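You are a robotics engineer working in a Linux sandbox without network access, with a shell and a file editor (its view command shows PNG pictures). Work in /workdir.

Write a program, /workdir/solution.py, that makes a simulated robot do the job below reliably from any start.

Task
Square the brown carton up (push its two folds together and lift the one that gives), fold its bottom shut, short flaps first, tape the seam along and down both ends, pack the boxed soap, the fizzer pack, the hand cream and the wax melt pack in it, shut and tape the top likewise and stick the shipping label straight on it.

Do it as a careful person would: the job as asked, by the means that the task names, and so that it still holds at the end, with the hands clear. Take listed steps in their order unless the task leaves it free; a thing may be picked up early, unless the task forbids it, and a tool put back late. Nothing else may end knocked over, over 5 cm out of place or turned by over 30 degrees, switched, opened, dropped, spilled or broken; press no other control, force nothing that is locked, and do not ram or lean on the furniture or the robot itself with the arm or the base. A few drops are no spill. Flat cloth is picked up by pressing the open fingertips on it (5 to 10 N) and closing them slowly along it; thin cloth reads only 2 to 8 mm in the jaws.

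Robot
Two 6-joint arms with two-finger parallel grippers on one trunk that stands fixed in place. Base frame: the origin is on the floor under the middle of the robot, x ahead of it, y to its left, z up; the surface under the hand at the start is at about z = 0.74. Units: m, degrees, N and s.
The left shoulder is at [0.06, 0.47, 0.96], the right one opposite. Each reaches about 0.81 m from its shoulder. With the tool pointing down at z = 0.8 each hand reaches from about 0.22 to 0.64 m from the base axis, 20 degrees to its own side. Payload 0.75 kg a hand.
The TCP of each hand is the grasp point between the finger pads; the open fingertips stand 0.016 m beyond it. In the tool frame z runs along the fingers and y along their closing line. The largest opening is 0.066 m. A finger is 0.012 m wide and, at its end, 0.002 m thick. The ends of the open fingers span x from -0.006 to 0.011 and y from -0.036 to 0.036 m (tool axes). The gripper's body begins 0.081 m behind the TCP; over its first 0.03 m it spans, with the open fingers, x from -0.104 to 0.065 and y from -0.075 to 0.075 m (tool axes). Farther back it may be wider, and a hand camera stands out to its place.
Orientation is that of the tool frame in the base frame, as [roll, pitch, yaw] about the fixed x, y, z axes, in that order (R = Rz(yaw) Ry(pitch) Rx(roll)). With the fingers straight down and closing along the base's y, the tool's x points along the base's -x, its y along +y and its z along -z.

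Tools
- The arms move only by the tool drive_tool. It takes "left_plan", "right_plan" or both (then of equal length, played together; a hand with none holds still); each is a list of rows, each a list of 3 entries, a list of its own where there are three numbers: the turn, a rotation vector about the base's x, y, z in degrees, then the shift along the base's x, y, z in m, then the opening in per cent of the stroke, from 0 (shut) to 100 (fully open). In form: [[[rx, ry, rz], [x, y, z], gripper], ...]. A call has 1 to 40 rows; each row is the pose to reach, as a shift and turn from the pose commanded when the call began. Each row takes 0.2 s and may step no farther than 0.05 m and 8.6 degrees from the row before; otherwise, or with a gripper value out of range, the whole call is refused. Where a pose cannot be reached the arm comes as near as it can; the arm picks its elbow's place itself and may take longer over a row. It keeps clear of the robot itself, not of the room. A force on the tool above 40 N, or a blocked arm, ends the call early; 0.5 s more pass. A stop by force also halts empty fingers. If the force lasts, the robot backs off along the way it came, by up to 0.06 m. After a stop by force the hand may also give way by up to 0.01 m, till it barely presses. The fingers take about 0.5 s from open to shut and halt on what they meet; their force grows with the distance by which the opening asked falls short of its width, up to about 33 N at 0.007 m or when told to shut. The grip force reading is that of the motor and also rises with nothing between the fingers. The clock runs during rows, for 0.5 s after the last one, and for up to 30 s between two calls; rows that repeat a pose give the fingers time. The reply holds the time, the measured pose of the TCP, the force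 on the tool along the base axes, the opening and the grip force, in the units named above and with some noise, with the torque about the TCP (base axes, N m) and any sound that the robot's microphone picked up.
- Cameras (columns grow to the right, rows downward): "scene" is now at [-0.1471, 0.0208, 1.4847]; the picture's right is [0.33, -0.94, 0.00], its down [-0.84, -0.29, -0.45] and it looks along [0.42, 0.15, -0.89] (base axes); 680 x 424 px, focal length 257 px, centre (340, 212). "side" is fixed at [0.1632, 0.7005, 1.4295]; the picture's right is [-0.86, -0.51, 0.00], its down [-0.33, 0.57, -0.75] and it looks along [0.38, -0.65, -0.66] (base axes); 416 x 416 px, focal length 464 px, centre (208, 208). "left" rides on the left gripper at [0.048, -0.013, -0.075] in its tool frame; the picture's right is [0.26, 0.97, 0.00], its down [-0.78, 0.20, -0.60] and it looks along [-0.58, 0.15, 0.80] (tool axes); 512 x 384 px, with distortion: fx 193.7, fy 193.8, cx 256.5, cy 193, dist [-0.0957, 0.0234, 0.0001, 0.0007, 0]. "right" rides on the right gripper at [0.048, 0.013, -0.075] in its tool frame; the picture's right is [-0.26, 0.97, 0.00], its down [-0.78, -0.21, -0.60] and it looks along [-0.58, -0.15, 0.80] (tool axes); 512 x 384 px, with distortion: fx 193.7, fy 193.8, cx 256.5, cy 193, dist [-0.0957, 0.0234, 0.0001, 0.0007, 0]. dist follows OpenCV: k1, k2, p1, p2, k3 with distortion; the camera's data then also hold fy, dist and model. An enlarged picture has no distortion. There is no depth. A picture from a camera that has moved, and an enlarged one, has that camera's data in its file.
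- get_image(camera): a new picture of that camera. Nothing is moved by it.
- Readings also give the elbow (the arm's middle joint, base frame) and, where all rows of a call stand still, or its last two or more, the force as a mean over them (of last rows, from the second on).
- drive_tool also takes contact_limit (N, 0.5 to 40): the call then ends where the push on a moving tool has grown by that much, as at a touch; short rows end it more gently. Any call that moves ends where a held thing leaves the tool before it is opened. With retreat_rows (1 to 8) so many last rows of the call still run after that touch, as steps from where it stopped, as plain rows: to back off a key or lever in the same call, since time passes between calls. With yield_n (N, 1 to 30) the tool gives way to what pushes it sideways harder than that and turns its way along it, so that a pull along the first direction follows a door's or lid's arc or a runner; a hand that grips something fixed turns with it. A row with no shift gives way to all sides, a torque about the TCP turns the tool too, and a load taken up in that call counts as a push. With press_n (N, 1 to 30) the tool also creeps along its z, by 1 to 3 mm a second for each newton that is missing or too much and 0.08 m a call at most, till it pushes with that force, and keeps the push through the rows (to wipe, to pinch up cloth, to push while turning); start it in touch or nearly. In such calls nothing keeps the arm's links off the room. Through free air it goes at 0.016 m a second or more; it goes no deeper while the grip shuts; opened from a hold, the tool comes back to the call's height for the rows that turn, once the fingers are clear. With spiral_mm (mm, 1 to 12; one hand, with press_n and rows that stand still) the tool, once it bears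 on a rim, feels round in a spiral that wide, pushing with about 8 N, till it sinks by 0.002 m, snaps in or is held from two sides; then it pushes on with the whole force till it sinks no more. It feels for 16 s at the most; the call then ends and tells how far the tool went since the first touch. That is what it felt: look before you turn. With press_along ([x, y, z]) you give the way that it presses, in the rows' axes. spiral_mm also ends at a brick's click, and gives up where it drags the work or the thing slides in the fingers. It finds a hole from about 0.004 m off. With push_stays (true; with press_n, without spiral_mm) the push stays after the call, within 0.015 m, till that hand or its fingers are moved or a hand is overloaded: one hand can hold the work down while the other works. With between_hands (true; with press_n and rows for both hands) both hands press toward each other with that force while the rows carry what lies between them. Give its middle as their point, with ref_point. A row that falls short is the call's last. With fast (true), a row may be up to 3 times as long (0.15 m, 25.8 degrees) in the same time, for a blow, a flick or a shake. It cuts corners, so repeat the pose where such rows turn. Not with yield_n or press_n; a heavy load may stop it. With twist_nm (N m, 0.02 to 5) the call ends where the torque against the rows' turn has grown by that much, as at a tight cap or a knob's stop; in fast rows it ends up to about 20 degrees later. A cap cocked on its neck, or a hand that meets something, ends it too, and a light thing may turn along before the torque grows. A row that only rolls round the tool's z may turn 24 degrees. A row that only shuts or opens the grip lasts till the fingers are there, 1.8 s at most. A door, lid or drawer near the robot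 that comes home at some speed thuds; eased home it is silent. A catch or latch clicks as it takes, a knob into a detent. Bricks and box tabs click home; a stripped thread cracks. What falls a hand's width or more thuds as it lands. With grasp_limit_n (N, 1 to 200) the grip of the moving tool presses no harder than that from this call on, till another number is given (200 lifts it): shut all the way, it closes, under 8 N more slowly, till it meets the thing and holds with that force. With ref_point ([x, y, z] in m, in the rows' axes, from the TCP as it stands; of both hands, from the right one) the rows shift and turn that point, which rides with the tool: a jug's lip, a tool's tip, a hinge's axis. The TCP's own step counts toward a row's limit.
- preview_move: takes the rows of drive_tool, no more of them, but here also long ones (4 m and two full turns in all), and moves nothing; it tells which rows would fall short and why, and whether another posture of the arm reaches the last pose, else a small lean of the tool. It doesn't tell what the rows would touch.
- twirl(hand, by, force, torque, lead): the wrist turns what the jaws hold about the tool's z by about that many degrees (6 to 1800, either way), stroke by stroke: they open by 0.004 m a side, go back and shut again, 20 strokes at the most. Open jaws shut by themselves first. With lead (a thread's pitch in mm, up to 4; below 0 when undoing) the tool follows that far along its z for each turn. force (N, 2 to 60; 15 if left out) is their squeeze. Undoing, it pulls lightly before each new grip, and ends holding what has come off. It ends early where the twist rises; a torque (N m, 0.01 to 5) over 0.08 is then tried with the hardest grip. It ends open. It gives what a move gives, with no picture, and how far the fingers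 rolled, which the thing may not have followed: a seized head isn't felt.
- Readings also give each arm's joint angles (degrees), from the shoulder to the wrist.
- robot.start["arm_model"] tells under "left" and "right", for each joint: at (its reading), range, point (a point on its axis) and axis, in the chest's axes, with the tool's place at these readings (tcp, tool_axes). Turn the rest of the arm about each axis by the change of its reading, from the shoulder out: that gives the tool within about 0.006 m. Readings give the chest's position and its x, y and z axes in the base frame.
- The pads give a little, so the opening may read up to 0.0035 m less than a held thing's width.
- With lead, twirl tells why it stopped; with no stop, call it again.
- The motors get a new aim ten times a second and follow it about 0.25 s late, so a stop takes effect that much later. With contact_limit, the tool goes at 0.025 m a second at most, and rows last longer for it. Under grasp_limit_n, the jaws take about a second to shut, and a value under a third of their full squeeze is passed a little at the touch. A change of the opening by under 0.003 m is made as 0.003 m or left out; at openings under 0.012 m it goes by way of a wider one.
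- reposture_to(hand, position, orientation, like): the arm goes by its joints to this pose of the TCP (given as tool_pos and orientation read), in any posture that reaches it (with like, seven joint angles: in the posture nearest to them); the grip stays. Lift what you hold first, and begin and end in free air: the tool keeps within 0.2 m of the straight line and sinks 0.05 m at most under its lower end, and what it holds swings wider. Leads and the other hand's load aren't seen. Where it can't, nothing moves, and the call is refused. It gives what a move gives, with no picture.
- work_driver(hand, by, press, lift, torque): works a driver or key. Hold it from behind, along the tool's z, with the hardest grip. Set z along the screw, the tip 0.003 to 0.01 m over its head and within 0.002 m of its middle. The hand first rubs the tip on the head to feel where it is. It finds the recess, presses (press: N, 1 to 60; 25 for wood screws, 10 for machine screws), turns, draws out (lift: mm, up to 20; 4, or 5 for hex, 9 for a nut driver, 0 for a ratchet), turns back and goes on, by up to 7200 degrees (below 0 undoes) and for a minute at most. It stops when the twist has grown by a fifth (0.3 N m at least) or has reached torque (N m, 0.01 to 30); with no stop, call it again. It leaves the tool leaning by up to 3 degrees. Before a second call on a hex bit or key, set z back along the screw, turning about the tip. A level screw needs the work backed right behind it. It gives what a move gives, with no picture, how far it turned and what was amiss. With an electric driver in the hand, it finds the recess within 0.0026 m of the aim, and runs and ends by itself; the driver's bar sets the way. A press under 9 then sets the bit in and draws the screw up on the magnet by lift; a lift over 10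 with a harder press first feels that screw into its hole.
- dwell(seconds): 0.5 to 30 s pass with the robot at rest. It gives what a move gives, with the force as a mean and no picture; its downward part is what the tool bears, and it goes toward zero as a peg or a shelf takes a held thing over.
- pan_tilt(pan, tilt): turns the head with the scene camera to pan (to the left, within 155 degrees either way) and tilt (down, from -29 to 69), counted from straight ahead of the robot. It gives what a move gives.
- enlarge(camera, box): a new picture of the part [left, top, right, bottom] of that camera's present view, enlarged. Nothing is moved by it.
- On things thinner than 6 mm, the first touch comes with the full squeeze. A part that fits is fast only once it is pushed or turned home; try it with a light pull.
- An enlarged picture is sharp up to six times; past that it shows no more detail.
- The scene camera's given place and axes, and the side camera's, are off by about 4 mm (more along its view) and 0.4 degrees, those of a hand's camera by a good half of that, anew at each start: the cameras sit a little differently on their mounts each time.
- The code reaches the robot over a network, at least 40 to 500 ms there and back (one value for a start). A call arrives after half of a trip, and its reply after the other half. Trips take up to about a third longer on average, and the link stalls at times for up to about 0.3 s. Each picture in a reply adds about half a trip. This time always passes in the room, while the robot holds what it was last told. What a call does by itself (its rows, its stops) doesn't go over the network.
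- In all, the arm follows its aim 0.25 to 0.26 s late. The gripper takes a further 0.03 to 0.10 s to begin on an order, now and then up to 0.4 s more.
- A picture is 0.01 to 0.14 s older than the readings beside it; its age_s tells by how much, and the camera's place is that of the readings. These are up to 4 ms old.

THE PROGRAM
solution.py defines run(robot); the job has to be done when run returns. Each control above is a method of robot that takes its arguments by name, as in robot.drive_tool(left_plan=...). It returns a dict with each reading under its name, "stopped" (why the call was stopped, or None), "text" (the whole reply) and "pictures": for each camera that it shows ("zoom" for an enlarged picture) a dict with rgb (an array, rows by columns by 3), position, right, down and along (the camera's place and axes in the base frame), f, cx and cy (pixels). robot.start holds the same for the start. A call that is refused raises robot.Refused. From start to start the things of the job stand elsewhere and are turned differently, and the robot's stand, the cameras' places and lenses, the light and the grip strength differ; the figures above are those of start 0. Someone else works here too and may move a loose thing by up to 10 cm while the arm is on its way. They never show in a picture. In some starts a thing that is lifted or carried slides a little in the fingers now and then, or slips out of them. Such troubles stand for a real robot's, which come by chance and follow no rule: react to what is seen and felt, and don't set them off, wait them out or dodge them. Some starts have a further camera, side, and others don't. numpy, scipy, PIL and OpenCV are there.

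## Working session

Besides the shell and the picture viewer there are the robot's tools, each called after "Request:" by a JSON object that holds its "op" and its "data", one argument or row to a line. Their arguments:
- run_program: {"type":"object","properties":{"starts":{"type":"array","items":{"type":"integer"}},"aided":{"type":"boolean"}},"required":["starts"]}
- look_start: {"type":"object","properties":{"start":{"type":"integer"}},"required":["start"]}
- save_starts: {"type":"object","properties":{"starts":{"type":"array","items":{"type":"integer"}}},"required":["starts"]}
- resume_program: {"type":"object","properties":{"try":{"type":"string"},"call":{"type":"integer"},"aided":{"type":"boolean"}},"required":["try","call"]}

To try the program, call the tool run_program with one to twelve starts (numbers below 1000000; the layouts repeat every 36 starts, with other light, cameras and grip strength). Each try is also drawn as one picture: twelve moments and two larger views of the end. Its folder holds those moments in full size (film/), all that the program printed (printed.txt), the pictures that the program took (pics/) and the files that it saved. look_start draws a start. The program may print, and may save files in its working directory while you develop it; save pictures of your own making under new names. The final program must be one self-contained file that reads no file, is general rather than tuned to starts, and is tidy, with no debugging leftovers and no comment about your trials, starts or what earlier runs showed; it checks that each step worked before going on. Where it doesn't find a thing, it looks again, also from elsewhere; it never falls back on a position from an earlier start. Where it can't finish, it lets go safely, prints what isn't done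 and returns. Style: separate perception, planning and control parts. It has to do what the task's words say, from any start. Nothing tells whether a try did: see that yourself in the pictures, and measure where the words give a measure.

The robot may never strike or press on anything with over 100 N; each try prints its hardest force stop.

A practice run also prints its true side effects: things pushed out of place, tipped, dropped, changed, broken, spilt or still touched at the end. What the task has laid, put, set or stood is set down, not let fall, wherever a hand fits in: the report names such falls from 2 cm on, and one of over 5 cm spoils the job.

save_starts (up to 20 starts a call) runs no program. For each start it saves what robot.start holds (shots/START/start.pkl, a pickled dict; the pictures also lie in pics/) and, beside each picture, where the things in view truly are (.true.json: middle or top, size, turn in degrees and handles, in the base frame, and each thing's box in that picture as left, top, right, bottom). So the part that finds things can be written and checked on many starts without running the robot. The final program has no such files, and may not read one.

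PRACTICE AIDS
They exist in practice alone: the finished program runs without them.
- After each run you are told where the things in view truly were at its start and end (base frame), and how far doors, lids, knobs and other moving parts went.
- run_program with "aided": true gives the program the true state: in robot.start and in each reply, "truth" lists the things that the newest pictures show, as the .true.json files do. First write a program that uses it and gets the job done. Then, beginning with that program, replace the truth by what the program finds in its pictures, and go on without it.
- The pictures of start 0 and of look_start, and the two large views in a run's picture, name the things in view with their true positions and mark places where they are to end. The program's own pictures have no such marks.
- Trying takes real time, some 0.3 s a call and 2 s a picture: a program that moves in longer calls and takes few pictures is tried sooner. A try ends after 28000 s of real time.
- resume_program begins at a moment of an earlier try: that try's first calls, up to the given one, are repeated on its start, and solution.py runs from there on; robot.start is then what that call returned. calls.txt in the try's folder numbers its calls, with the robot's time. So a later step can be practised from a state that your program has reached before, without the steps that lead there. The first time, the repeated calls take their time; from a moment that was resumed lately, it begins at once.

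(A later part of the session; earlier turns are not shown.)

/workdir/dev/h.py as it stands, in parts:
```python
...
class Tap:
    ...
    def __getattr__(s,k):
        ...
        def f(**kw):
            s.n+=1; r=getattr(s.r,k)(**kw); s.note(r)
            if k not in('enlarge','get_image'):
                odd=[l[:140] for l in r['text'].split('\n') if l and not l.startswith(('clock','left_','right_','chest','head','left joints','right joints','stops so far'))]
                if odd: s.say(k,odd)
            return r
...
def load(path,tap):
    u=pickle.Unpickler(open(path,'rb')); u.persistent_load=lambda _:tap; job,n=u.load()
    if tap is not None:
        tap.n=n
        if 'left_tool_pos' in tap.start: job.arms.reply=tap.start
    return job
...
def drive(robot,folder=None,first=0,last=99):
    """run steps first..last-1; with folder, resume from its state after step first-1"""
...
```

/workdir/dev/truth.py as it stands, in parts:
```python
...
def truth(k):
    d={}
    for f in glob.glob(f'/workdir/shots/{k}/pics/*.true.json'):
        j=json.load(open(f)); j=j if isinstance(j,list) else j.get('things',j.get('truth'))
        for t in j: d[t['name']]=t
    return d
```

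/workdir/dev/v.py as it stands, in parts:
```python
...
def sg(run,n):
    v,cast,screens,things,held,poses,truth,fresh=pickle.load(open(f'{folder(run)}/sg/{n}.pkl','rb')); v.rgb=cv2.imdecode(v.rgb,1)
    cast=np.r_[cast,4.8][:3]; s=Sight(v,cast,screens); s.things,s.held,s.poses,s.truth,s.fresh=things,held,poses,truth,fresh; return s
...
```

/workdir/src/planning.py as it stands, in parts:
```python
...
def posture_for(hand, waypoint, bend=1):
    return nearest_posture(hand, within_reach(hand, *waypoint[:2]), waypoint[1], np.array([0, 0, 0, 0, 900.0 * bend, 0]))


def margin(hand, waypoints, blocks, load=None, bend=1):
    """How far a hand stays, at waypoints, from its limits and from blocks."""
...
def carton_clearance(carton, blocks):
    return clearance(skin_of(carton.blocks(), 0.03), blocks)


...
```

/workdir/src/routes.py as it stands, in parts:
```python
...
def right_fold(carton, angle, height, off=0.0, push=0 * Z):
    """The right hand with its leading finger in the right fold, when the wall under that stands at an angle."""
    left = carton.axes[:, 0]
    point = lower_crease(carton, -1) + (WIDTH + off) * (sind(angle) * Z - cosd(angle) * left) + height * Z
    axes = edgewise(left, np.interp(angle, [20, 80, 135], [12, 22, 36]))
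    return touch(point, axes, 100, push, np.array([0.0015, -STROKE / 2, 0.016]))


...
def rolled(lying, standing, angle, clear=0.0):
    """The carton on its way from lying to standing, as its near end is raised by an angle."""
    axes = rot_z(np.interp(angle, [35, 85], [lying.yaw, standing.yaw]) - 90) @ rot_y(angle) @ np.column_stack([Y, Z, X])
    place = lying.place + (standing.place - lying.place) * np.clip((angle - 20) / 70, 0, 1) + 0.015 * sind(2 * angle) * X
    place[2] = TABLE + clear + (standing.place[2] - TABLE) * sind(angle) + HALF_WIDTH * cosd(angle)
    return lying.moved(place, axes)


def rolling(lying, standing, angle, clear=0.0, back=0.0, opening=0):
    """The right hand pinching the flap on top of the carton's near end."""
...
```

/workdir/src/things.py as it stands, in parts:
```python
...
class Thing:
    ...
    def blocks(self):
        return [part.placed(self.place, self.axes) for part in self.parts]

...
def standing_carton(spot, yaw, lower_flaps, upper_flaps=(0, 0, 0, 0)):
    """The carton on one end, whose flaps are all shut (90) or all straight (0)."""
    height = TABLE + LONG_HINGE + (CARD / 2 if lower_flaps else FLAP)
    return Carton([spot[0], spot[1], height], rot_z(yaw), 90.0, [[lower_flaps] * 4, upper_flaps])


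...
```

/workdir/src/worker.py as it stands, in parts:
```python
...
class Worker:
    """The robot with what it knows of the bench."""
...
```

```bash
cd /workdir; dev/l 082_start0 50 200 | cut -c1-135 | head -60; W=230 dev/t 082_start0 60 84 | sed 's/| \[.*t[0-9]* /| /'
```

```text
[50] seek wax melt pack (0.549,0.244,0.761 y-93.2) | true [0.559 0.244 0.761] y-94.0 t0
[51] == 1 square the carton up
[51] plan square the carton up 0 (0.360,0.035,0.746 y90.0) sh2 fl[0, 0, 0, 0]
[56] track carton 0 (0.350,0.009,0.746 y85.6) sh2 fl[0, 0, 0, 0] | true [0.364, 0.083, 0.742] y-95.0 t0 lew=2
[61] track carton 3 (0.363,0.034,0.746 y90.2) sh2 fl[0, 0, 0, 0] | true [0.37, 0.109, 0.742] y-90.0 t0 lew=2
[64] track carton 0 (0.363,0.034,0.746 y90.2) sh2 fl[0, 0, 0, 0] | true [0.37, 0.109, 0.742] y-90.0 t0 lew=2
[75] floors {'right': (0.010301665059494144), 'left': (0.0007383242803420398)}
[79] TROUBLE Traceback (most recent call last):
[86] seek carton (0.363,0.011,0.747 y90.7) sh3 fl[0, 0, 0, 0] | true [0.37, 0.085, 0.742] y-89.0 t0
[86] plan square the carton up 0 (0.360,0.035,0.746 y90.0) sh2 fl[0, 0, 0, 0]
[92] track carton 0 (0.363,0.011,0.747 y90.7) sh3 fl[0, 0, 0, 0] | true [0.37, 0.085, 0.742] y-89.0 t0 lew=2
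[97] track carton 8 (0.366,0.034,0.746 y90.9) sh2 fl[0, 0, 0, 0] | true [0.372, 0.109, 0.742] y-89.0 t0 lew=2
[103] track carton 0 (0.366,0.034,0.746 y90.9) sh2 fl[0, 0, 0, 0] | true [0.372, 0.109, 0.742] y-89.0 t0 lew=2
[114] floors {'right': (0.010379838808645677), 'left': (0.000752409301250645)}
[117] TROUBLE Traceback (most recent call last):
[124] seek carton (0.365,0.009,0.747 y93.2) sh3 fl[0, 0, 0, 0] | true [0.369, 0.084, 0.742] y-87.0 t0
[124] plan square the carton up 0 (0.360,0.035,0.746 y90.0) sh2 fl[0, 0, 0, 0]
[130] track carton 0 (0.365,0.009,0.747 y93.2) sh3 fl[0, 0, 0, 0] | true [0.369, 0.084, 0.742] y-87.0 t0 lew=2
[135] track carton 6 (0.365,0.036,0.746 y90.9) sh2 fl[0, 0, 0, 0] | true [0.371, 0.11, 0.742] y-89.0 t0 lew=2
[141] track carton 0 (0.365,0.036,0.746 y90.9) sh2 fl[0, 0, 0, 0] | true [0.371, 0.11, 0.742] y-89.0 t0 lew=2
[155] floors {'left': (0.000999085359400742), 'right': (-0.0017746472177076443)}
[164] seek carton (0.368,0.100,0.817 y90.6) sh80 fl[0, 0, 0, 0] | true [0.375, 0.108, 0.742] y-89.0 t0 letf=1 lew=82 riw=82
[174] seek carton (0.378,0.093,0.818 y89.4) sh85 fl[0, 0, 0, 0] | true [0.385, 0.087, 0.742] y-91.0 t0 lew=90 riw=90
[174] == 2 stand it bottom up
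[176] track boxed soap 18 (0.479,0.372,0.763 y85.1) | true [0.489 0.373 0.763] y-95.0 t0
[178] seek fizzer pack (0.476,0.284,0.767 y86.2) | true [0.486 0.284 0.767] y-94.0 t0
[178] track fizzer pack 392 (0.476,0.284,0.767 y86.2) | true [0.486 0.284 0.767] y-94.0 t0
[179] track hand cream 17 (0.560,0.363,0.764 y-95.0) | true [0.571 0.364 0.764] y-95.0 t0
[180] track wax melt pack 18 (0.549,0.259,0.761 y-94.9) | true [0.559 0.259 0.761] y-95.0 t0
[180] plan stand the carton up 13 (0.335,0.030,0.866 y45.0) sh90 fl[0, 0, 0, 0]
[185] track carton 1 (0.378,0.092,0.818 y89.4) sh85 fl[0, 0, 0, 0] | true [0.385, 0.087, 0.742] y-91.0 t0 lew=90 riw=90
[191] pinch 0.0031
[193] pinch 0.0023
[194] drive_tool ["right hand out of reach, approached as far as the arm can: row 1 (row 1: the arm can't take that pose from this post
[194] TROUBLE Traceback (most recent call last):
[60] L p[360.2,174.2,808.9] lag[-0.2,-3.9,0.3] push[0,0,0] F[-1,1,-3] w0 R p[360.6,-45.9,808.5] lag[-0.6,1.4,2.1] push[0,0,0] F[0,1,-3] w0 | lew=2
[62] L p[364.0,242.5,781.7] lag[-0.4,-1.1,0.8] push[0,0,0] F[1,0,2] w0 | lew=2
[63] R p[363.8,-133.7,793.6] lag[0.9,-0.1,-1.1] push[0,0,0] F[0,0,0] w66 | lew=2
[65] L p[364.7,240.7,758.5] lag[-1.0,-1.3,1.0] push[0,0,0] F[-2,1,3] w0 R p[365.5,-130.3,772.0] lag[-0.8,-1.5,-2.5] push[0,0,0] F[-2,-1,1] w66 | lew=2
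[66] L p[363.8,238.2,761.3] lag[-0.2,1.2,-1.8] push[0,0,0] F[-2,0,2] w0 R p[365.2,-129.8,772.3] lag[-0.5,-2.0,-2.8] push[0,0,0] F[-5,-1,7] w66 | lew=2
[67] L p[362.9,239.7,757.7] lag[0.7,-0.3,1.8] push[0,0,0] F[-2,0,1] w0 R p[365.3,-129.8,772.7] lag[-0.6,-2.0,-3.2] push[0,0,0] F[-3,0,11] w65 | lew=2
[68] L p[367.2,237.7,762.3] lag[-3.5,1.7,-2.8] push[0,0,0] F[0,0,1] w0 R p[365.0,-129.8,772.8] lag[-0.3,-2.0,-3.3] push[0,0,0] F[-4,0,15] w65 | lew=2
[69] L p[365.6,239.8,754.9] lag[-2.0,-0.3,0.6] push[0,0,-2] F[0,1,1] w0 R p[365.1,-129.6,772.8] lag[-0.5,-2.2,-7.3] push[0,0,-2] F[-5,-1,24] w65 | lew=2
[70] L p[364.5,239.9,753.3] lag[-0.9,-0.5,0.7] push[0,0,-2] F[-3,3,5] w0 R p[365.2,-129.6,772.8] lag[-0.6,-2.2,-7.3] push[0,0,-2] F[-5,-2,25] w65 | lew=2
[71] L p[364.5,239.8,753.2] lag[-0.9,-0.4,-0.7] push[0,0,-2] F[-3,5,9] w0 R p[365.3,-129.6,772.8] lag[-0.7,-2.2,-7.3] push[0,0,-2] F[-4,-2,25] w65 | lew=2
[72] L p[365.7,238.2,756.7] lag[-2.1,1.2,-1.8] push[0,0,0] F[3,-1,-4] w0 R p[363.9,-130.5,773.8] lag[0.7,-1.3,7.0] push[0,0,0] F[3,6,-7] w65 | lew=2
[73] L p[362.8,239.9,755.4] lag[0.8,-0.5,-0.5] push[0,0,0] F[3,-2,-3] w0 R p[362.9,-133.4,781.6] lag[1.8,1.6,-0.8] push[0,0,0] F[2,3,-4] w65 | lew=2
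[74] L p[362.5,240.3,753.3] lag[1.1,-0.9,1.6] push[0,0,0] F[2,-1,-3] w0 R p[366.8,-133.7,782.1] lag[-2.1,1.8,-1.3] push[0,0,0] F[1,2,-2] w66 | lew=2
[75] L p[363.0,239.7,755.2] lag[0.6,-0.3,-0.4] push[0,0,0] F[4,-1,-2] w0 R p[365.5,-132.9,780.7] lag[-0.8,1.1,0.2] push[0,0,0] F[-1,-1,-1] w66 | lew=2
[76] L p[363.4,227.4,758.1] lag[0.2,2.0,-1.7] push[0,-2,0] F[-2,3,2] w0 R p[363.5,-124.5,778.9] lag[1.2,2.8,1.9] push[0,2,0] F[-3,-3,1] w66 | lew=2
[77] L p[356.1,213.3,757.9] lag[7.6,16.1,-3.1] push[0,-12,0] F[-2,1,2] w0 R p[352.4,-106.3,782.7] lag[12.3,-15.4,-1.8] push[0,12,0] F[-2,-2,0] w66 | lew=2
[78] L p[356.4,213.0,758.0] lag[7.3,16.4,-3.2] push[0,-12,0] F[-2,2,2] w0 R p[351.6,-103.6,806.3] lag[13.1,-15.9,-1.7] push[0,12,-1] F[-1,0,-2] w66 | lew=2
[79] L p[352.1,201.5,761.0] lag[11.5,27.9,-6.2] push[0,-18,0] F[-1,0,2] w0 R p[344.2,-92.2,810.1] lag[20.4,-27.3,-5.4] push[0,18,-1] F[1,1,-3] w66 | lew=2
[80] L p[353.4,200.7,761.8] lag[-1.2,0.9,-0.8] push[0,0,0] F[0,1,0] w13 | lew=2
[81] R p[347.5,-88.4,819.7] lag[-3.1,-3.5,-9.1] push[0,0,0] F[0,-1,-3] w66 | lew=2
[82] L p[357.3,226.6,888.9] lag[-4.1,2.4,-6.1] push[0,0,0] F[-1,0,-3] w13 | lew=2
[83] R p[349.0,-96.6,955.6] lag[-4.1,-7.3,-16.5] push[0,0,0] F[-1,1,-2] w66 | lew=2
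[84] L p[347.1,597.8,1100.1] lag[-2.6,4.9,-5.6] push[0,0,0] F[0,-1,-2] w13 | lew=2
```

View /workdir/runs/082_start1/film.png

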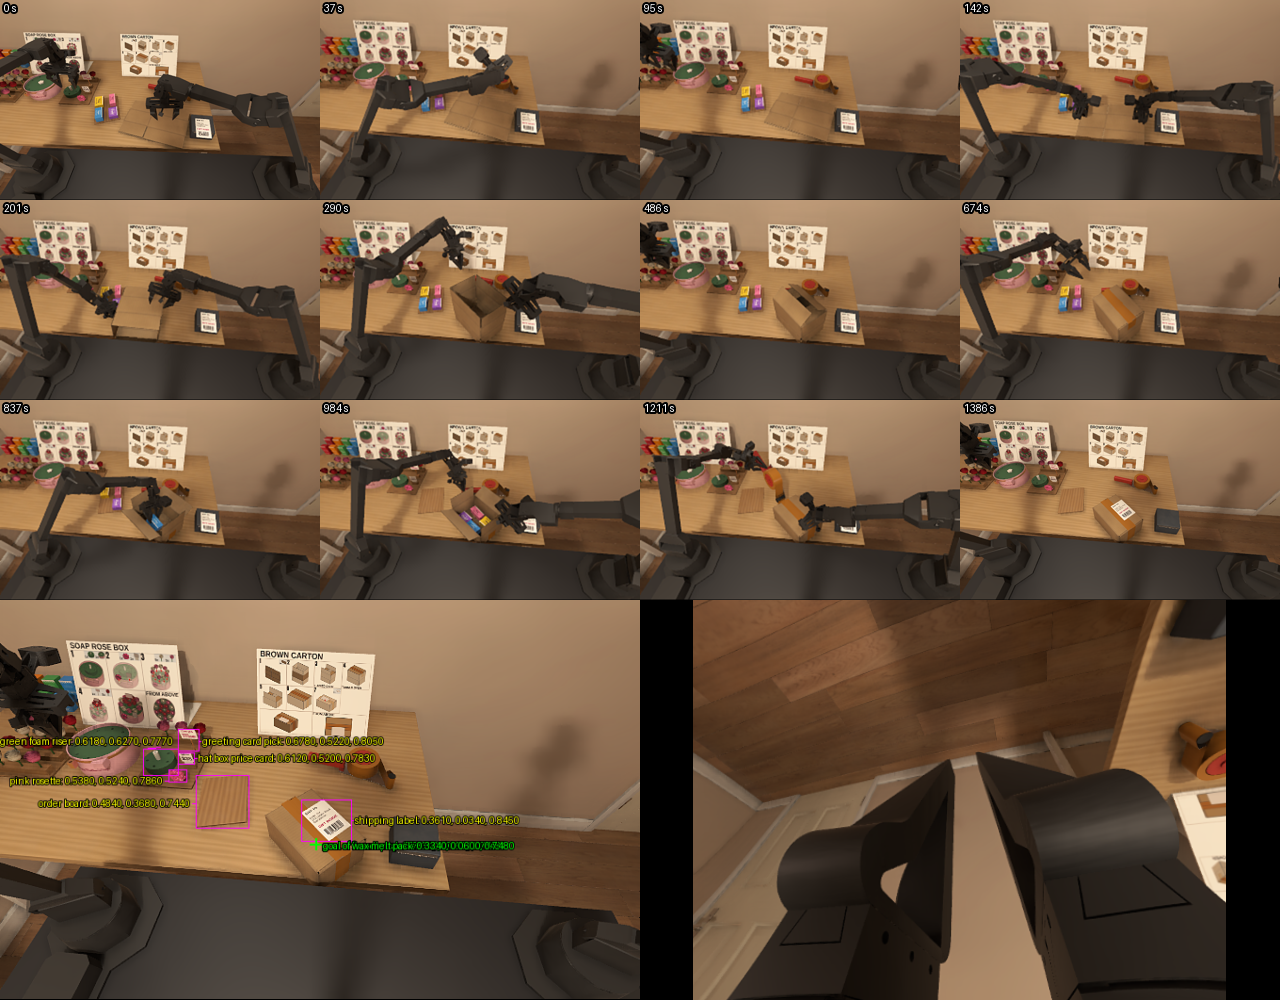

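```bash
cd /workdir && sed -n '1,22p' runs/082_start0/dev.log | cut -c1-120; grep -h "^\[194\] drive" runs/082_start0/dev.log | cut -c1-400; grep -n "^194\|^193" runs/082_start0/calls.txt | cut -c1-300; W=230 dev/t 082_start0 190 200 ; python dev/v.py 082_start0 48 64
```

```text
[0] == 0 look round
[44]   fit [0.34] (0.350,0.009,0.746 y85.6) sh2 fl[0, 0, 0, 0]
[44]  seek carton (0.350,0.009,0.746 y85.6) sh2 fl[0, 0, 0, 0] | true [0.364, 0.083, 0.742] y-95.0 t0
[45]   fit [0.91 0.11] (0.673,-0.056,0.769 y-95.5)
[45]  seek gun (0.673,-0.056,0.769 y-95.5) | true 
[46]   fit [1.12] (0.313,-0.256,0.815 y-9.7)
[46]  seek label (0.313,-0.256,0.815 y-9.7) | true [ 0.32  -0.256  0.815] y-100.0 t0
[47]   fit [1.] (0.477,0.355,0.763 y85.7)
[47]  seek boxed soap (0.477,0.355,0.763 y85.7) | true [0.486 0.356 0.763] y-94.0 t0
[48]   fit [1.02] (0.470,0.252,0.767 y-93.6)
[48]  seek fizzer pack (0.470,0.252,0.767 y-93.6) | true [0.479 0.253 0.767] y-94.0 t0
[49]   fit [0.96 0.47 0.29] (0.558,0.348,0.764 y-93.9)
[49]  seek hand cream (0.558,0.348,0.764 y-93.9) | true [0.568 0.349 0.764] y-94.0 t0
[50]   fit [0.93] (0.549,0.244,0.761 y-93.2)
[50]  seek wax melt pack (0.549,0.244,0.761 y-93.2) | true [0.559 0.244 0.761] y-94.0 t0
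[51] SAVED s1
[51] == 1 square the carton up
[51]   plan square the carton up 0 (0.360,0.035,0.746 y90.0) sh2 fl[0, 0, 0, 0]
[56]   fit [0.33 0.33] (0.350,0.009,0.746 y85.6) sh2 fl[0, 0, 0, 0]
[56]  track carton 0 (0.350,0.009,0.746 y85.6) sh2 fl[0, 0, 0, 0] | true [0.364, 0.083, 0.742] y-95.0 t0 lew=2
[61]   fit [0.31 0.3 ] (0.363,0.034,0.746 y90.2) sh2 fl[0, 0, 0, 0]
[61]  track carton 3 (0.363,0.034,0.746 y90.2) sh2 fl[0, 0, 0, 0] | true [0.37, 0.109, 0.742] y-90.0 t0 lew=2
[194] drive_tool ["right hand out of reach, approached as far as the arm can: row 1 (row 1: the arm can't take that pose from this posture; short by 0.0 m and "]
193:193 453.3 s drive_tool
194:194 454.7 s drive_tool
[190] R p[264.0,93.7,900.1] lag[1.0,-0.2,2.4] push[0,0,0] F[-1,-6,2] w66 | [0.385, 0.087, 0.742] y-91.0 t0 letf=1 lew=90 riw=90
[191] R p[264.5,95.8,903.1] lag[0.5,-2.4,-0.7] push[0,0,0] F[-1,-4,4] w3 | [0.386, 0.087, 0.742] y-91.0 t0 babf=-7 letf=1 lew=90 riw=90
[192] R p[383.8,-21.9,988.5] lag[5.5,-2.4,10.0] push[0,0,0] F[3,5,3] w2 | [0.314, 0.11, 0.874] y-137.0 t92 babf=1 lew=71 riw=71
[193] R p[383.1,-20.4,986.2] lag[6.2,-3.9,-2.7] push[0,0,0] F[-2,-1,15] w2 | [0.311, 0.111, 0.871] y-137.0 t91 lew=72 riw=72
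[194] R p[382.6,-21.5,986.2] lag[0.0,0.0,0.0] push[0,0,0] F[-2,-4,-2] w34 | [0.308, 0.11, 0.866] y-137.0 t90 lew=72 riw=72
[195] L p[344.2,599.8,1101.1] lag[1.4,0.5,-2.6] push[0,0,0] F[0,0,-2] w13 | [0.308, 0.11, 0.866] y-137.0 t90 lew=72 riw=72
[196] R p[381.7,-22.0,970.2] lag[1.0,0.6,16.2] push[0,0,0] F[5,5,1] w34 | [0.308, 0.11, 0.866] y-137.0 t90 lew=72 riw=72
[197] L p[337.5,597.5,1152.2] lag[0.0,-0.3,-4.4] push[0,0,0] F[-4,-1,-5] w13 | [0.308, 0.11, 0.866] y-137.0 t90 lew=72 riw=72
[198] R p[370.1,-38.4,1030.1] lag[-0.4,3.8,16.3] push[0,0,0] F[0,-1,-3] w34 | [0.308, 0.11, 0.866] y-137.0 t90 lew=72 riw=72
[199] L p[342.3,601.3,1103.4] lag[2.1,1.3,-8.9] push[0,0,0] F[4,1,3] w13 | [0.308, 0.11, 0.866] y-137.0 t90 lew=72 riw=72
[200] R p[343.0,-603.7,1082.9] lag[1.5,1.0,11.6] push[0,0,0] F[4,-1,3] w34 | [0.308, 0.11, 0.866] y-137.0 t90
```

View /tmp/a.png

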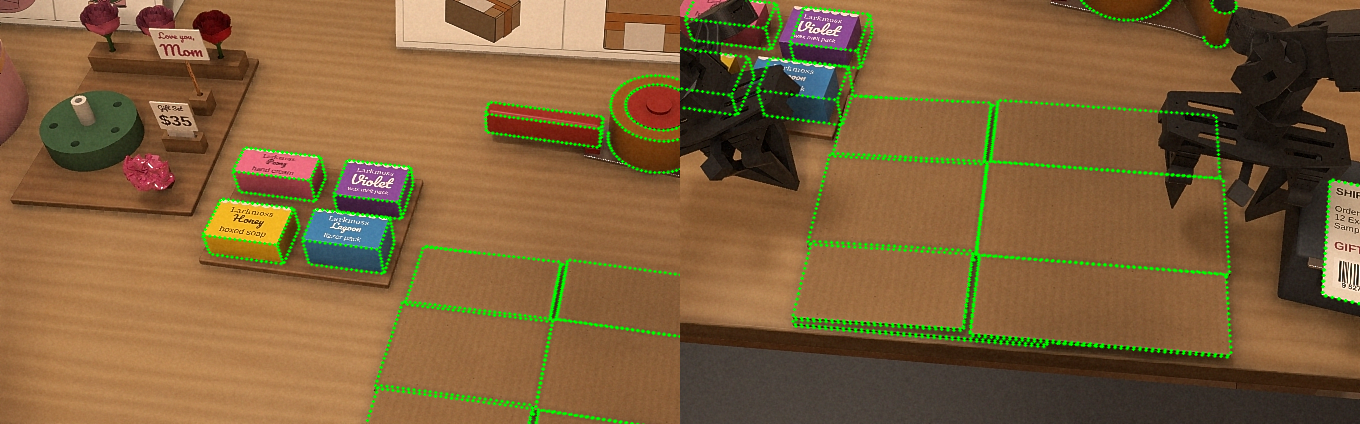

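```bash
cd /workdir && W=230 dev/t 082_start0 104 106 | sed 's/.* R p/R p/; s/| \[/[/'; W=230 dev/t 082_start0 142 148 | sed 's/.* R p/R p/; s/| \[/[/'; dev/p <<'E'
s=sg('082_start0',64); T=s.things; fl=T['carton']
from planning import *
for h in (0.03,0.012,0.007,0.0):
    w=right_fold(fl,0,h,0.01); print(h,w[0],[round(1000*margin('right',[w],T[n].blocks())) for n in('feeder','carton','label')])
print(fmt(T['feeder']), s.truth['label feeder'])
j=load('runs/082_start0/s1.pkl',None); print(j.bench.edge, j.arms.zero)
E
```

```text
R p[373.5,-131.3,772.9] lag[-3.6,-0.9,-3.4] push[0,0,0] F[-3,-4,4] w66 [0.372, 0.109, 0.742] y-89.0 t0 lew=2
R p[373.6,-130.8,773.5] lag[-3.7,-1.4,-4.0] push[0,0,0] F[0,-2,11] w66 [0.372, 0.109, 0.742] y-89.0 t0 lew=2
R p[373.3,-131.5,773.2] lag[-3.4,-0.8,-3.7] push[0,0,0] F[2,-2,8] w65 [0.372, 0.109, 0.742] y-89.0 t0 lew=2
R p[369.2,-130.6,773.0] lag[-0.7,0.3,-3.5] push[0,0,0] F[-3,-4,4] w66 [0.371, 0.11, 0.742] y-89.0 t0 lew=2
R p[369.6,-130.7,772.6] lag[-1.1,0.3,-3.1] push[0,0,0] F[-7,-7,11] w66 [0.371, 0.11, 0.742] y-89.0 t0 lew=2
R p[367.8,-129.5,765.1] lag[0.7,-0.8,4.4] push[0,0,0] F[-2,-4,1] w66 [0.371, 0.11, 0.742] y-89.0 t0 lew=2
R p[367.5,-128.7,769.0] lag[1.0,-1.7,0.5] push[0,0,0] F[-3,-2,2] w66 [0.371, 0.11, 0.742] y-89.0 t0 lew=2
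R p[366.9,-129.6,763.6] lag[1.6,-0.7,1.9] push[0,0,-2] F[-2,-2,2] w66 [0.371, 0.11, 0.742] y-89.0 t0 lew=2
R p[367.1,-129.7,762.8] lag[1.4,-0.6,1.2] push[0,0,-2] F[-2,-1,3] w66 [0.371, 0.11, 0.742] y-89.0 t0 lew=2
R p[367.0,-129.1,762.2] lag[1.5,-1.2,0.3] push[0,0,-2] F[-2,-1,2] w66 [0.371, 0.11, 0.742] y-89.0 t0 lew=2
0.03 [ 0.3647 -0.1318  0.7925] [6, 20, 27]
0.012 [ 0.3647 -0.1318  0.7745] [2, 10, 14]
0.007 [ 0.3647 -0.1318  0.7695] [2, 8, 9]
0.0 [ 0.3647 -0.1318  0.7625] [0, 1, 2]
(0.313,-0.256,0.815 y-9.7) {'name': 'label feeder', 'centre': [0.345, -0.26, 0.777], 'size': [0.12, 0.118, 0.075], 'yaw': -100.0, 'tilt': 0, 'foot_top_z': [0.74, 0.815]}
0.23000000000000007 {'left': array([-0.7969, -0.2408,  0.6804,  2.134 ,  0.5917, -5.1023]), 'right': array([-0.0358,  0.3536, -0.0248,  0.3953,  0.9   , -1.1761])}
```

```bash
cd /workdir && sed -i 's/odd=\[l\[:140\]/odd=[l[:260]/' dev/h.py; dev/p <<'E'
from planning import *
j=load('runs/082_start0/s2.pkl',None); ly=j.things['carton']; st=standing_carton((.335,.03),45,0)
for a in (0,20,40,60,75,90): print(a,posture_for('right',rolling(ly,st,a,.003)).round(), [round(1000*carton_clearance(rolled(ly,st,a,min(.018,a/800)),t.blocks())) for n,t in sg('082_start0',185).things.items() if n in('board','fizzer pack','feeder','gun')])
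print(j.arms.zero['right'])
E
W=140 dev/l 082_start0 194 300 | grep -v -E "soap|fizzer|cream|wax" | head -24; ls runs/082_start0/film; python dev/v.py 082_start0 185 201
```

```text
0 [ 87.  43.  86. -99.  62.  44.] [100, 33, -4, 100]
20 [ 81.  35.  83. -88.  52.  30.] [100, 33, 10, 100]
40 [ 74.  30.  71. -52.  50.   2.] [100, 58, 23, 100]
60 [ 68.  35.  53. -30.  67.  -1.] [100, 88, 46, 100]
75 [ 62.  31.  58. -18.  68.   8.] [100, 100, 60, 89]
90 [55. 23. 75. -5. 57. 12.] [100, 100, 76, 86]
[-0.0358  0.3536 -0.0248  0.3953  0.9    -1.1761]
[194] drive_tool ["right hand out of reach, approached as far as the arm can: row 1 (row 1: the arm can't take that pose from this posture; 
[194] TROUBLE Traceback (most recent call last):
[202] seek carton (0.270,0.158,0.818 y90.1) sh85 fl[0, 0, 0, 0] | true [0.308, 0.11, 0.866] y-137.0 t90
[204] track gun 1 (0.672,-0.056,0.769 y-95.8) | true 
[206] plan stand the carton up 13 (0.335,0.030,0.866 y45.0) sh90 fl[0, 0, 0, 0]
[216] seek carton (0.394,0.229,0.818 y100.6) sh85 fl[0, 0, 0, 0] | true [0.369, 0.0, 0.865] y-102.0 t89
[216] track carton 165 (0.394,0.229,0.818 y100.6) sh85 fl[0, 0, 0, 0] | true [0.369, 0.0, 0.865] y-102.0 t89
[218] drive_tool ['the right wrist leant on something, up to 5 N']
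[219] drive_tool ['the right wrist leant on something, up to 7 N']
[220] drive_tool ['the right wrist leant on something, up to 10 N']
[221] drive_tool ['the right wrist leant on something, up to 11 N']
[222] track carton 173 (0.281,0.124,0.818 y91.5) sh85 fl[0, 0, 0, 0] | true [0.17, 0.109, 0.85] y-89.0 t75 babf=90 batf=1 frbf=11 lebf=-1 le
[223] drive_tool ['the right wrist leant on something, up to 13 N']
[227] track carton 71 (0.265,0.056,0.818 y90.8) sh85 fl[0, 0, 0, 0] | true [0.179, 0.1, 0.831] y-90.0 t50 babf=51 frbf=-2 frtf=-21 lebf=-1 l
[233] seek carton (0.270,0.155,0.818 y90.1) sh85 fl[0, 0, 0, 0] | true [0.349, -0.072, 0.865] y-91.0 t90 ribf=-23
[233] track carton 101 (0.270,0.155,0.818 y90.1) sh85 fl[0, 0, 0, 0] | true [0.349, -0.072, 0.865] y-91.0 t90 ribf=-23
[233] TROUBLE Traceback (most recent call last):
[241] seek carton (0.270,0.155,0.818 y90.2) sh85 fl[0, 0, 0, 0] | true [0.349, -0.072, 0.865] y-91.0 t90 ribf=-23
[245] seek gun (0.673,-0.057,0.769 y-95.3) | true 
[245] track gun 2 (0.673,-0.057,0.769 y-95.3) | true 
[247] plan stand the carton up 13 (0.335,0.030,0.866 y45.0) sh90 fl[0, 0, 0, 0]
[256] seek carton (0.355,0.145,0.818 y90.7) sh85 fl[0, 0, 0, 0] | true [0.401, -0.077, 0.866] y-104.0 t90 ribf=-23
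[256] track carton 87 (0.355,0.145,0.818 y90.7) sh85 fl[0, 0, 0, 0] | true [0.401, -0.077, 0.866] y-104.0 t90 ribf=-23
[258] track carton 179 (0.253,0.034,0.818 y76.7) sh85 fl[0, 0, 0, 0] | true [0.252, 0.08, 0.808] y-105.0 t26 babf=41 batf=-1 frbf=5 lebf=-1 
00_0s.png
01_25s.png
02_57s.png
03_90s.png
04_122s.png
05_155s.png
06_215s.png
07_274s.png
08_352s.png
09_437s.png
10_578s.png
11_699s.png
```

View /tmp/a.png

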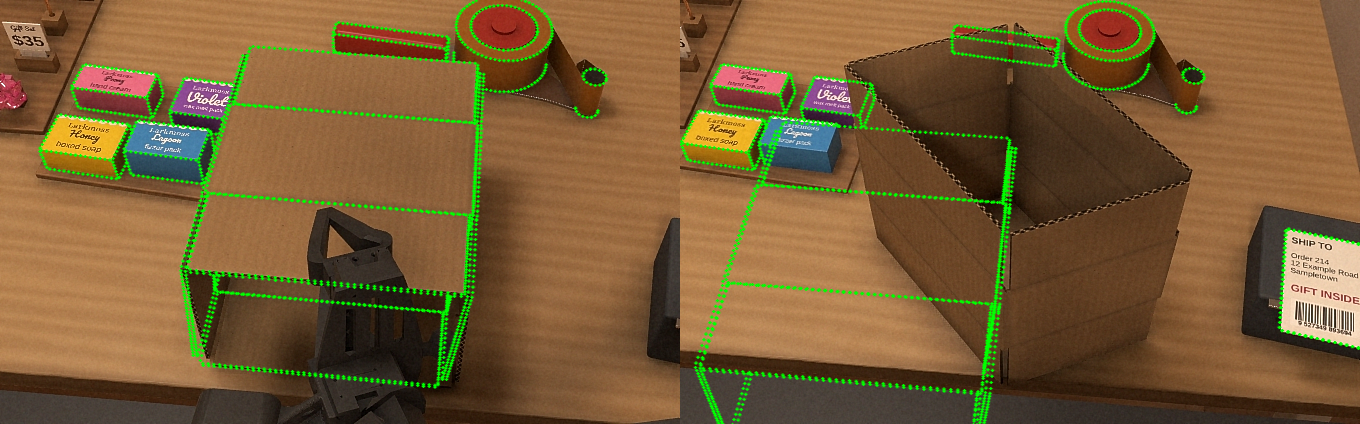

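```bash
cd /workdir && cat > solution.py <<'E'
import sys; sys.path.insert(0,'/workdir/dev')
from h import *
def run(robot):
    import job as J
    mv=Worker.move
    def move(s,hand,w,**k):
        if len(w)>12:
            for i in range(0,len(w),2): mv(s,hand,w[i:i+2],hold=0); s.robot.get_image(camera='scene') if i in(2,6,10) else 0
        else: mv(s,hand,w,**k)
    Worker.move=move; J.ATTEMPTS=1
    drive(robot,'082_start0',2,3)
E
grep -h "  fit" runs/08[02]*/dev.log | grep " sh" | sed -E 's/.*fit \[([0-9.]+).*/\1/' | sort -n | uniq -c | tr '\n' ' ' | sed 's/  */ /g'; grep -h "  fit" runs/082_start0/dev.log | grep " sh" | awk '{n=substr($1,2)+0} n>200' | cut -c1-60 | head -5
```

```text
 2 0.14 2 0.15 4 0.16 2 0.17 3 0.18 2 0.19 9 0.2 9 0.21 8 0.22 2 0.23 10 0.24 6 0.25 3 0.26 11 0.27 4 0.28 13 0.29 10 0.3 5 0.31 9 0.32 10 0.33 6 0.34 5 0.35 1 0.36 2 0.37 3 0.38 2 0.39 1 0.4 1 0.41 [202]   fit [0.15 0.13 0.11] (0.270,0.158,0.818 y90.1) sh85 
[216]   fit [0.14 0.12] (0.394,0.229,0.818 y100.6) sh85 fl[0
[222]   fit [0.18 0.06] (0.281,0.124,0.818 y91.5) sh85 fl[0,
[227]   fit [0.17 0.14] (0.265,0.056,0.818 y90.8) sh85 fl[0,
[233]   fit [0.2  0.14] (0.270,0.155,0.818 y90.2) sh85 fl[0,
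```

Request:
{"op": "resume_program", "data": {
  "try": "082_start0",
  "call": 174,
  "aided": true
}}

```text
start 0: the program ran to its end; ended at 460 s after 33 calls; force stops 0; side effects: none; picture: runs/083_start0/film.png
truly, at the start (base frame, m): brown carton middle [0.364, 0.083, 0.742], turned -95.0 degrees; boxed soap middle [0.486, 0.356, 0.763], turned -94.0 degrees; brown carton inside top [0.319, 0.087, 0.818], turned -95.0 degrees; fizzer pack middle [0.479, 0.253, 0.767], turned -94.0 degrees; hand cream middle [0.568, 0.349, 0.764], turned -94.0 degrees; wax melt pack middle [0.559, 0.244, 0.761], turned -94.0 degrees; shipping label middle [0.32, -0.256, 0.815], turned -100.0 degrees; brown carton back wall middle [0.352, -0.066, 0.751], turned to 178.0 degrees (shut 90.0, open 0.0); brown carton back bottom flap middle [0.263, -0.059, 0.751], turned to 0.0 degrees (shut 90.0, open 0.0); brown carton back top flap middle [0.44, -0.073, 0.751], turned to 0.0 degrees (shut 90.0, open 0.0); label feeder middle [0.345, -0.26, 0.777], turned -100.0 degrees; brown carton front bottom flap middle [0.275, 0.09, 0.742], turned to 0.0 degrees (shut 90.0, open 0.0); brown carton left wall middle [0.366, 0.118, 0.748], turned to 2.0 degrees (shut 90.0, open 0.0); brown carton front top flap middle [0.452, 0.076, 0.742], turned to 0.0 degrees (shut 90.0, open 0.0); brown carton left bottom flap middle [0.282, 0.125, 0.748], turned to 0.0 degrees (shut 90.0, open 0.0); brown carton left top flap middle [0.451, 0.112, 0.748], turned to 0.0 degrees (shut 90.0, open 0.0)
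truly, at the end (base frame, m): brown carton middle [0.309, 0.107, 0.866], turned -137.0 degrees; boxed soap middle [0.489, 0.373, 0.763], turned -95.0 degrees; brown carton inside top [0.361, 0.051, 0.911], turned -137.0 degrees; fizzer pack middle [0.486, 0.284, 0.767], turned -94.0 degrees; hand cream middle [0.571, 0.364, 0.764], turned -95.0 degrees; wax melt pack middle [0.559, 0.259, 0.761], turned -95.0 degrees; shipping label middle [0.319, -0.257, 0.815], turned -99.0 degrees; brown carton back bottom flap middle [0.368, -0.034, 0.955], turned to 0.9 degrees (shut 90.0, open 0.0); brown carton right bottom flap middle [0.256, -0.039, 0.951], turned to -0.0 degrees (shut 90.0, open 0.0); brown carton back wall middle [0.369, -0.034, 0.866], turned to 110.5 degrees (shut 90.0, open 0.0); brown carton front bottom flap middle [0.309, 0.107, 0.955], turned to 0.3 degrees (shut 90.0, open 0.0); brown carton left bottom flap middle [0.421, 0.112, 0.951], turned to 0.0 degrees (shut 90.0, open 0.0); brown carton right wall middle [0.256, -0.039, 0.866], turned to 69.5 degrees (shut 90.0, open 0.0); brown carton left wall middle [0.421, 0.112, 0.866], turned to 69.5 degrees (shut 90.0, open 0.0); brown carton back top flap middle [0.369, -0.034, 0.778], turned to -0.1 degrees (shut 90.0, open 0.0); brown carton right top flap middle [0.256, -0.039, 0.782], turned to -0.0 degrees (shut 90.0, open 0.0)
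truly, parts that move: brown carton back wall turns from 90 (shut) to 0 (open) degrees: 178 at the start, 45 to 178 on the way, 110.5 at the end; brown carton back bottom flap turns from 90 (shut) to 0 (open) degrees: 0 at the start, -7.3 to 1.3 on the way, 0.9 at the end; brown carton back top flap turns from 90 (shut) to 0 (open) degrees: 0 at the start, -0.1 to 0 on the way, -0.1 at the end; brown carton front bottom flap turns from 90 (shut) to 0 (open) degrees: 0 at the start, 0 to 0.3 on the way, 0.3 at the end; brown carton left wall turns from 90 (shut) to 0 (open) degrees: 2 at the start, 2 to 135 on the way, 69.5 at the end; brown carton front top flap turns from 90 (shut) to 0 (open) degrees: 0 at the start, 0 to 0.4 on the way, 0.4 at the end; brown carton left bottom flap turns from 90 (shut) to 0 (open) degrees: 0 at the start, 0 to 0 on the way, 0 at the end; brown carton left top flap turns from 90 (shut) to 0 (open) degrees: 0 at the start, -0.1 to 2.2 on the way, 1.3 at the end
done 207
```

```bash
cd /workdir && W=200 dev/t 083_start0 190 208 | sed 's/push[^ ]* //'; dev/l 083_start0 190 210; W=200 dev/t 082_start1 118 132 | sed 's/push[^ ]* //' | grep -A3 "w3 " | head -4
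```

```text
[190] R p[264.9,93.7,900.4] lag[0.1,-0.2,2.0] F[-1,-5,2] w66 | [0.385, 0.087, 0.742] y-91.0 t0 letf=1 lew=90 riw=90
[191] R p[265.0,96.2,903.1] lag[-0.0,-2.7,-0.7] F[-1,-5,2] w3 | [0.386, 0.087, 0.742] y-91.0 t0 babf=-7 letf=1 lew=90 riw=90
[192] R p[283.3,97.3,941.2] lag[0.9,-4.0,8.1] F[0,-1,-4] w2 | [0.369, 0.088, 0.768] y-91.0 t12 letf=1 lew=89 riw=89
[193] R p[307.5,96.8,972.6] lag[-1.1,-3.6,13.5] F[-1,0,-4] w2 | [0.365, 0.085, 0.789] y-92.0 t21 letf=1 lew=89 riw=89
[195] R p[327.5,86.7,997.3] lag[-3.4,-2.7,15.4] F[0,0,-4] w2 | [0.357, 0.082, 0.806] y-93.0 t30 babf=-2 letf=1 lew=86 riw=86
[196] R p[341.5,79.8,1016.4] lag[0.8,-1.9,15.1] F[-2,-8,-1] w2 | [0.341, 0.086, 0.823] y-98.0 t39 babf=-3 lew=81 riw=81
[198] R p[357.9,70.9,1026.5] lag[2.1,-1.8,15.6] F[-2,-8,-2] w2 | [0.336, 0.101, 0.837] y-107.0 t48 babf=-4 lew=75 riw=75
[199] R p[372.4,54.5,1029.4] lag[2.6,-1.4,14.5] F[-3,-8,-2] w2 | [0.339, 0.115, 0.851] y-116.0 t57 babf=-4 lew=68 riw=68
[201] R p[383.6,33.1,1024.0] lag[1.4,-2.6,13.1] F[4,8,4] w2 | [0.333, 0.119, 0.863] y-125.0 t70 babf=-1 lew=68 riw=68
[202] R p[387.4,3.4,1009.7] lag[1.2,-0.7,12.1] F[4,6,2] w2 | [0.341, 0.119, 0.87] y-134.0 t81 babf=1 lew=65 riw=65
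[203] R p[385.0,-22.4,987.7] lag[4.2,-1.9,10.8] F[3,5,3] w2 | [0.323, 0.112, 0.873] y-137.0 t92 babf=1 lew=67 riw=67
[204] R p[383.1,-22.9,986.5] lag[6.2,-1.4,-3.0] F[-4,-4,17] w2 | [0.322, 0.112, 0.872] y-138.0 t91 babf=1 lew=68 riw=68
[205] R p[382.9,-23.5,986.7] lag[6.4,-0.8,-3.2] F[-1,-1,-1] w34 | [0.309, 0.107, 0.866] y-137.0 t90 babf=1 lew=70 riw=70
[206] R p[367.8,-40.6,1016.9] lag[3.6,-1.6,17.9] F[1,0,-3] w34 | [0.309, 0.107, 0.866] y-137.0 t90 babf=1 lew=70 riw=70
[191] pinch 0.0029
[204] pinch 0.0023
[207] seek carton (0.353,0.005,0.866 y22.7) sh90 fl[0, 0, 0, 0] | true [0.309, 0.107, 0.866] y-137.0 t90 babf=1 lew=70 riw=70
[123] R p[219.8,96.6,908.0] lag[2.1,-3.6,-5.6] F[0,-2,2] w3 | [0.335, 0.087, 0.744] y-92.0 t2 babf=-7 lew=89 riw=89
[124] R p[388.0,9.9,1000.7] lag[1.3,-4.2,-2.2] F[4,8,-1] w2 | [0.284, 0.114, 0.88] y-135.0 t88 babf=-2 lew=88 riw=88
[125] R p[389.5,8.5,984.3] lag[-0.3,-2.8,-0.8] F[2,2,1] w2 | [0.285, 0.114, 0.867] y-135.0 t90 lew=88 riw=88
[126] R p[389.0,7.7,983.8] lag[0.3,-2.0,-0.3] F[1,1,0] w34 | [0.285, 0.112, 0.866] y-135.0 t90 lew=88 riw=88
```

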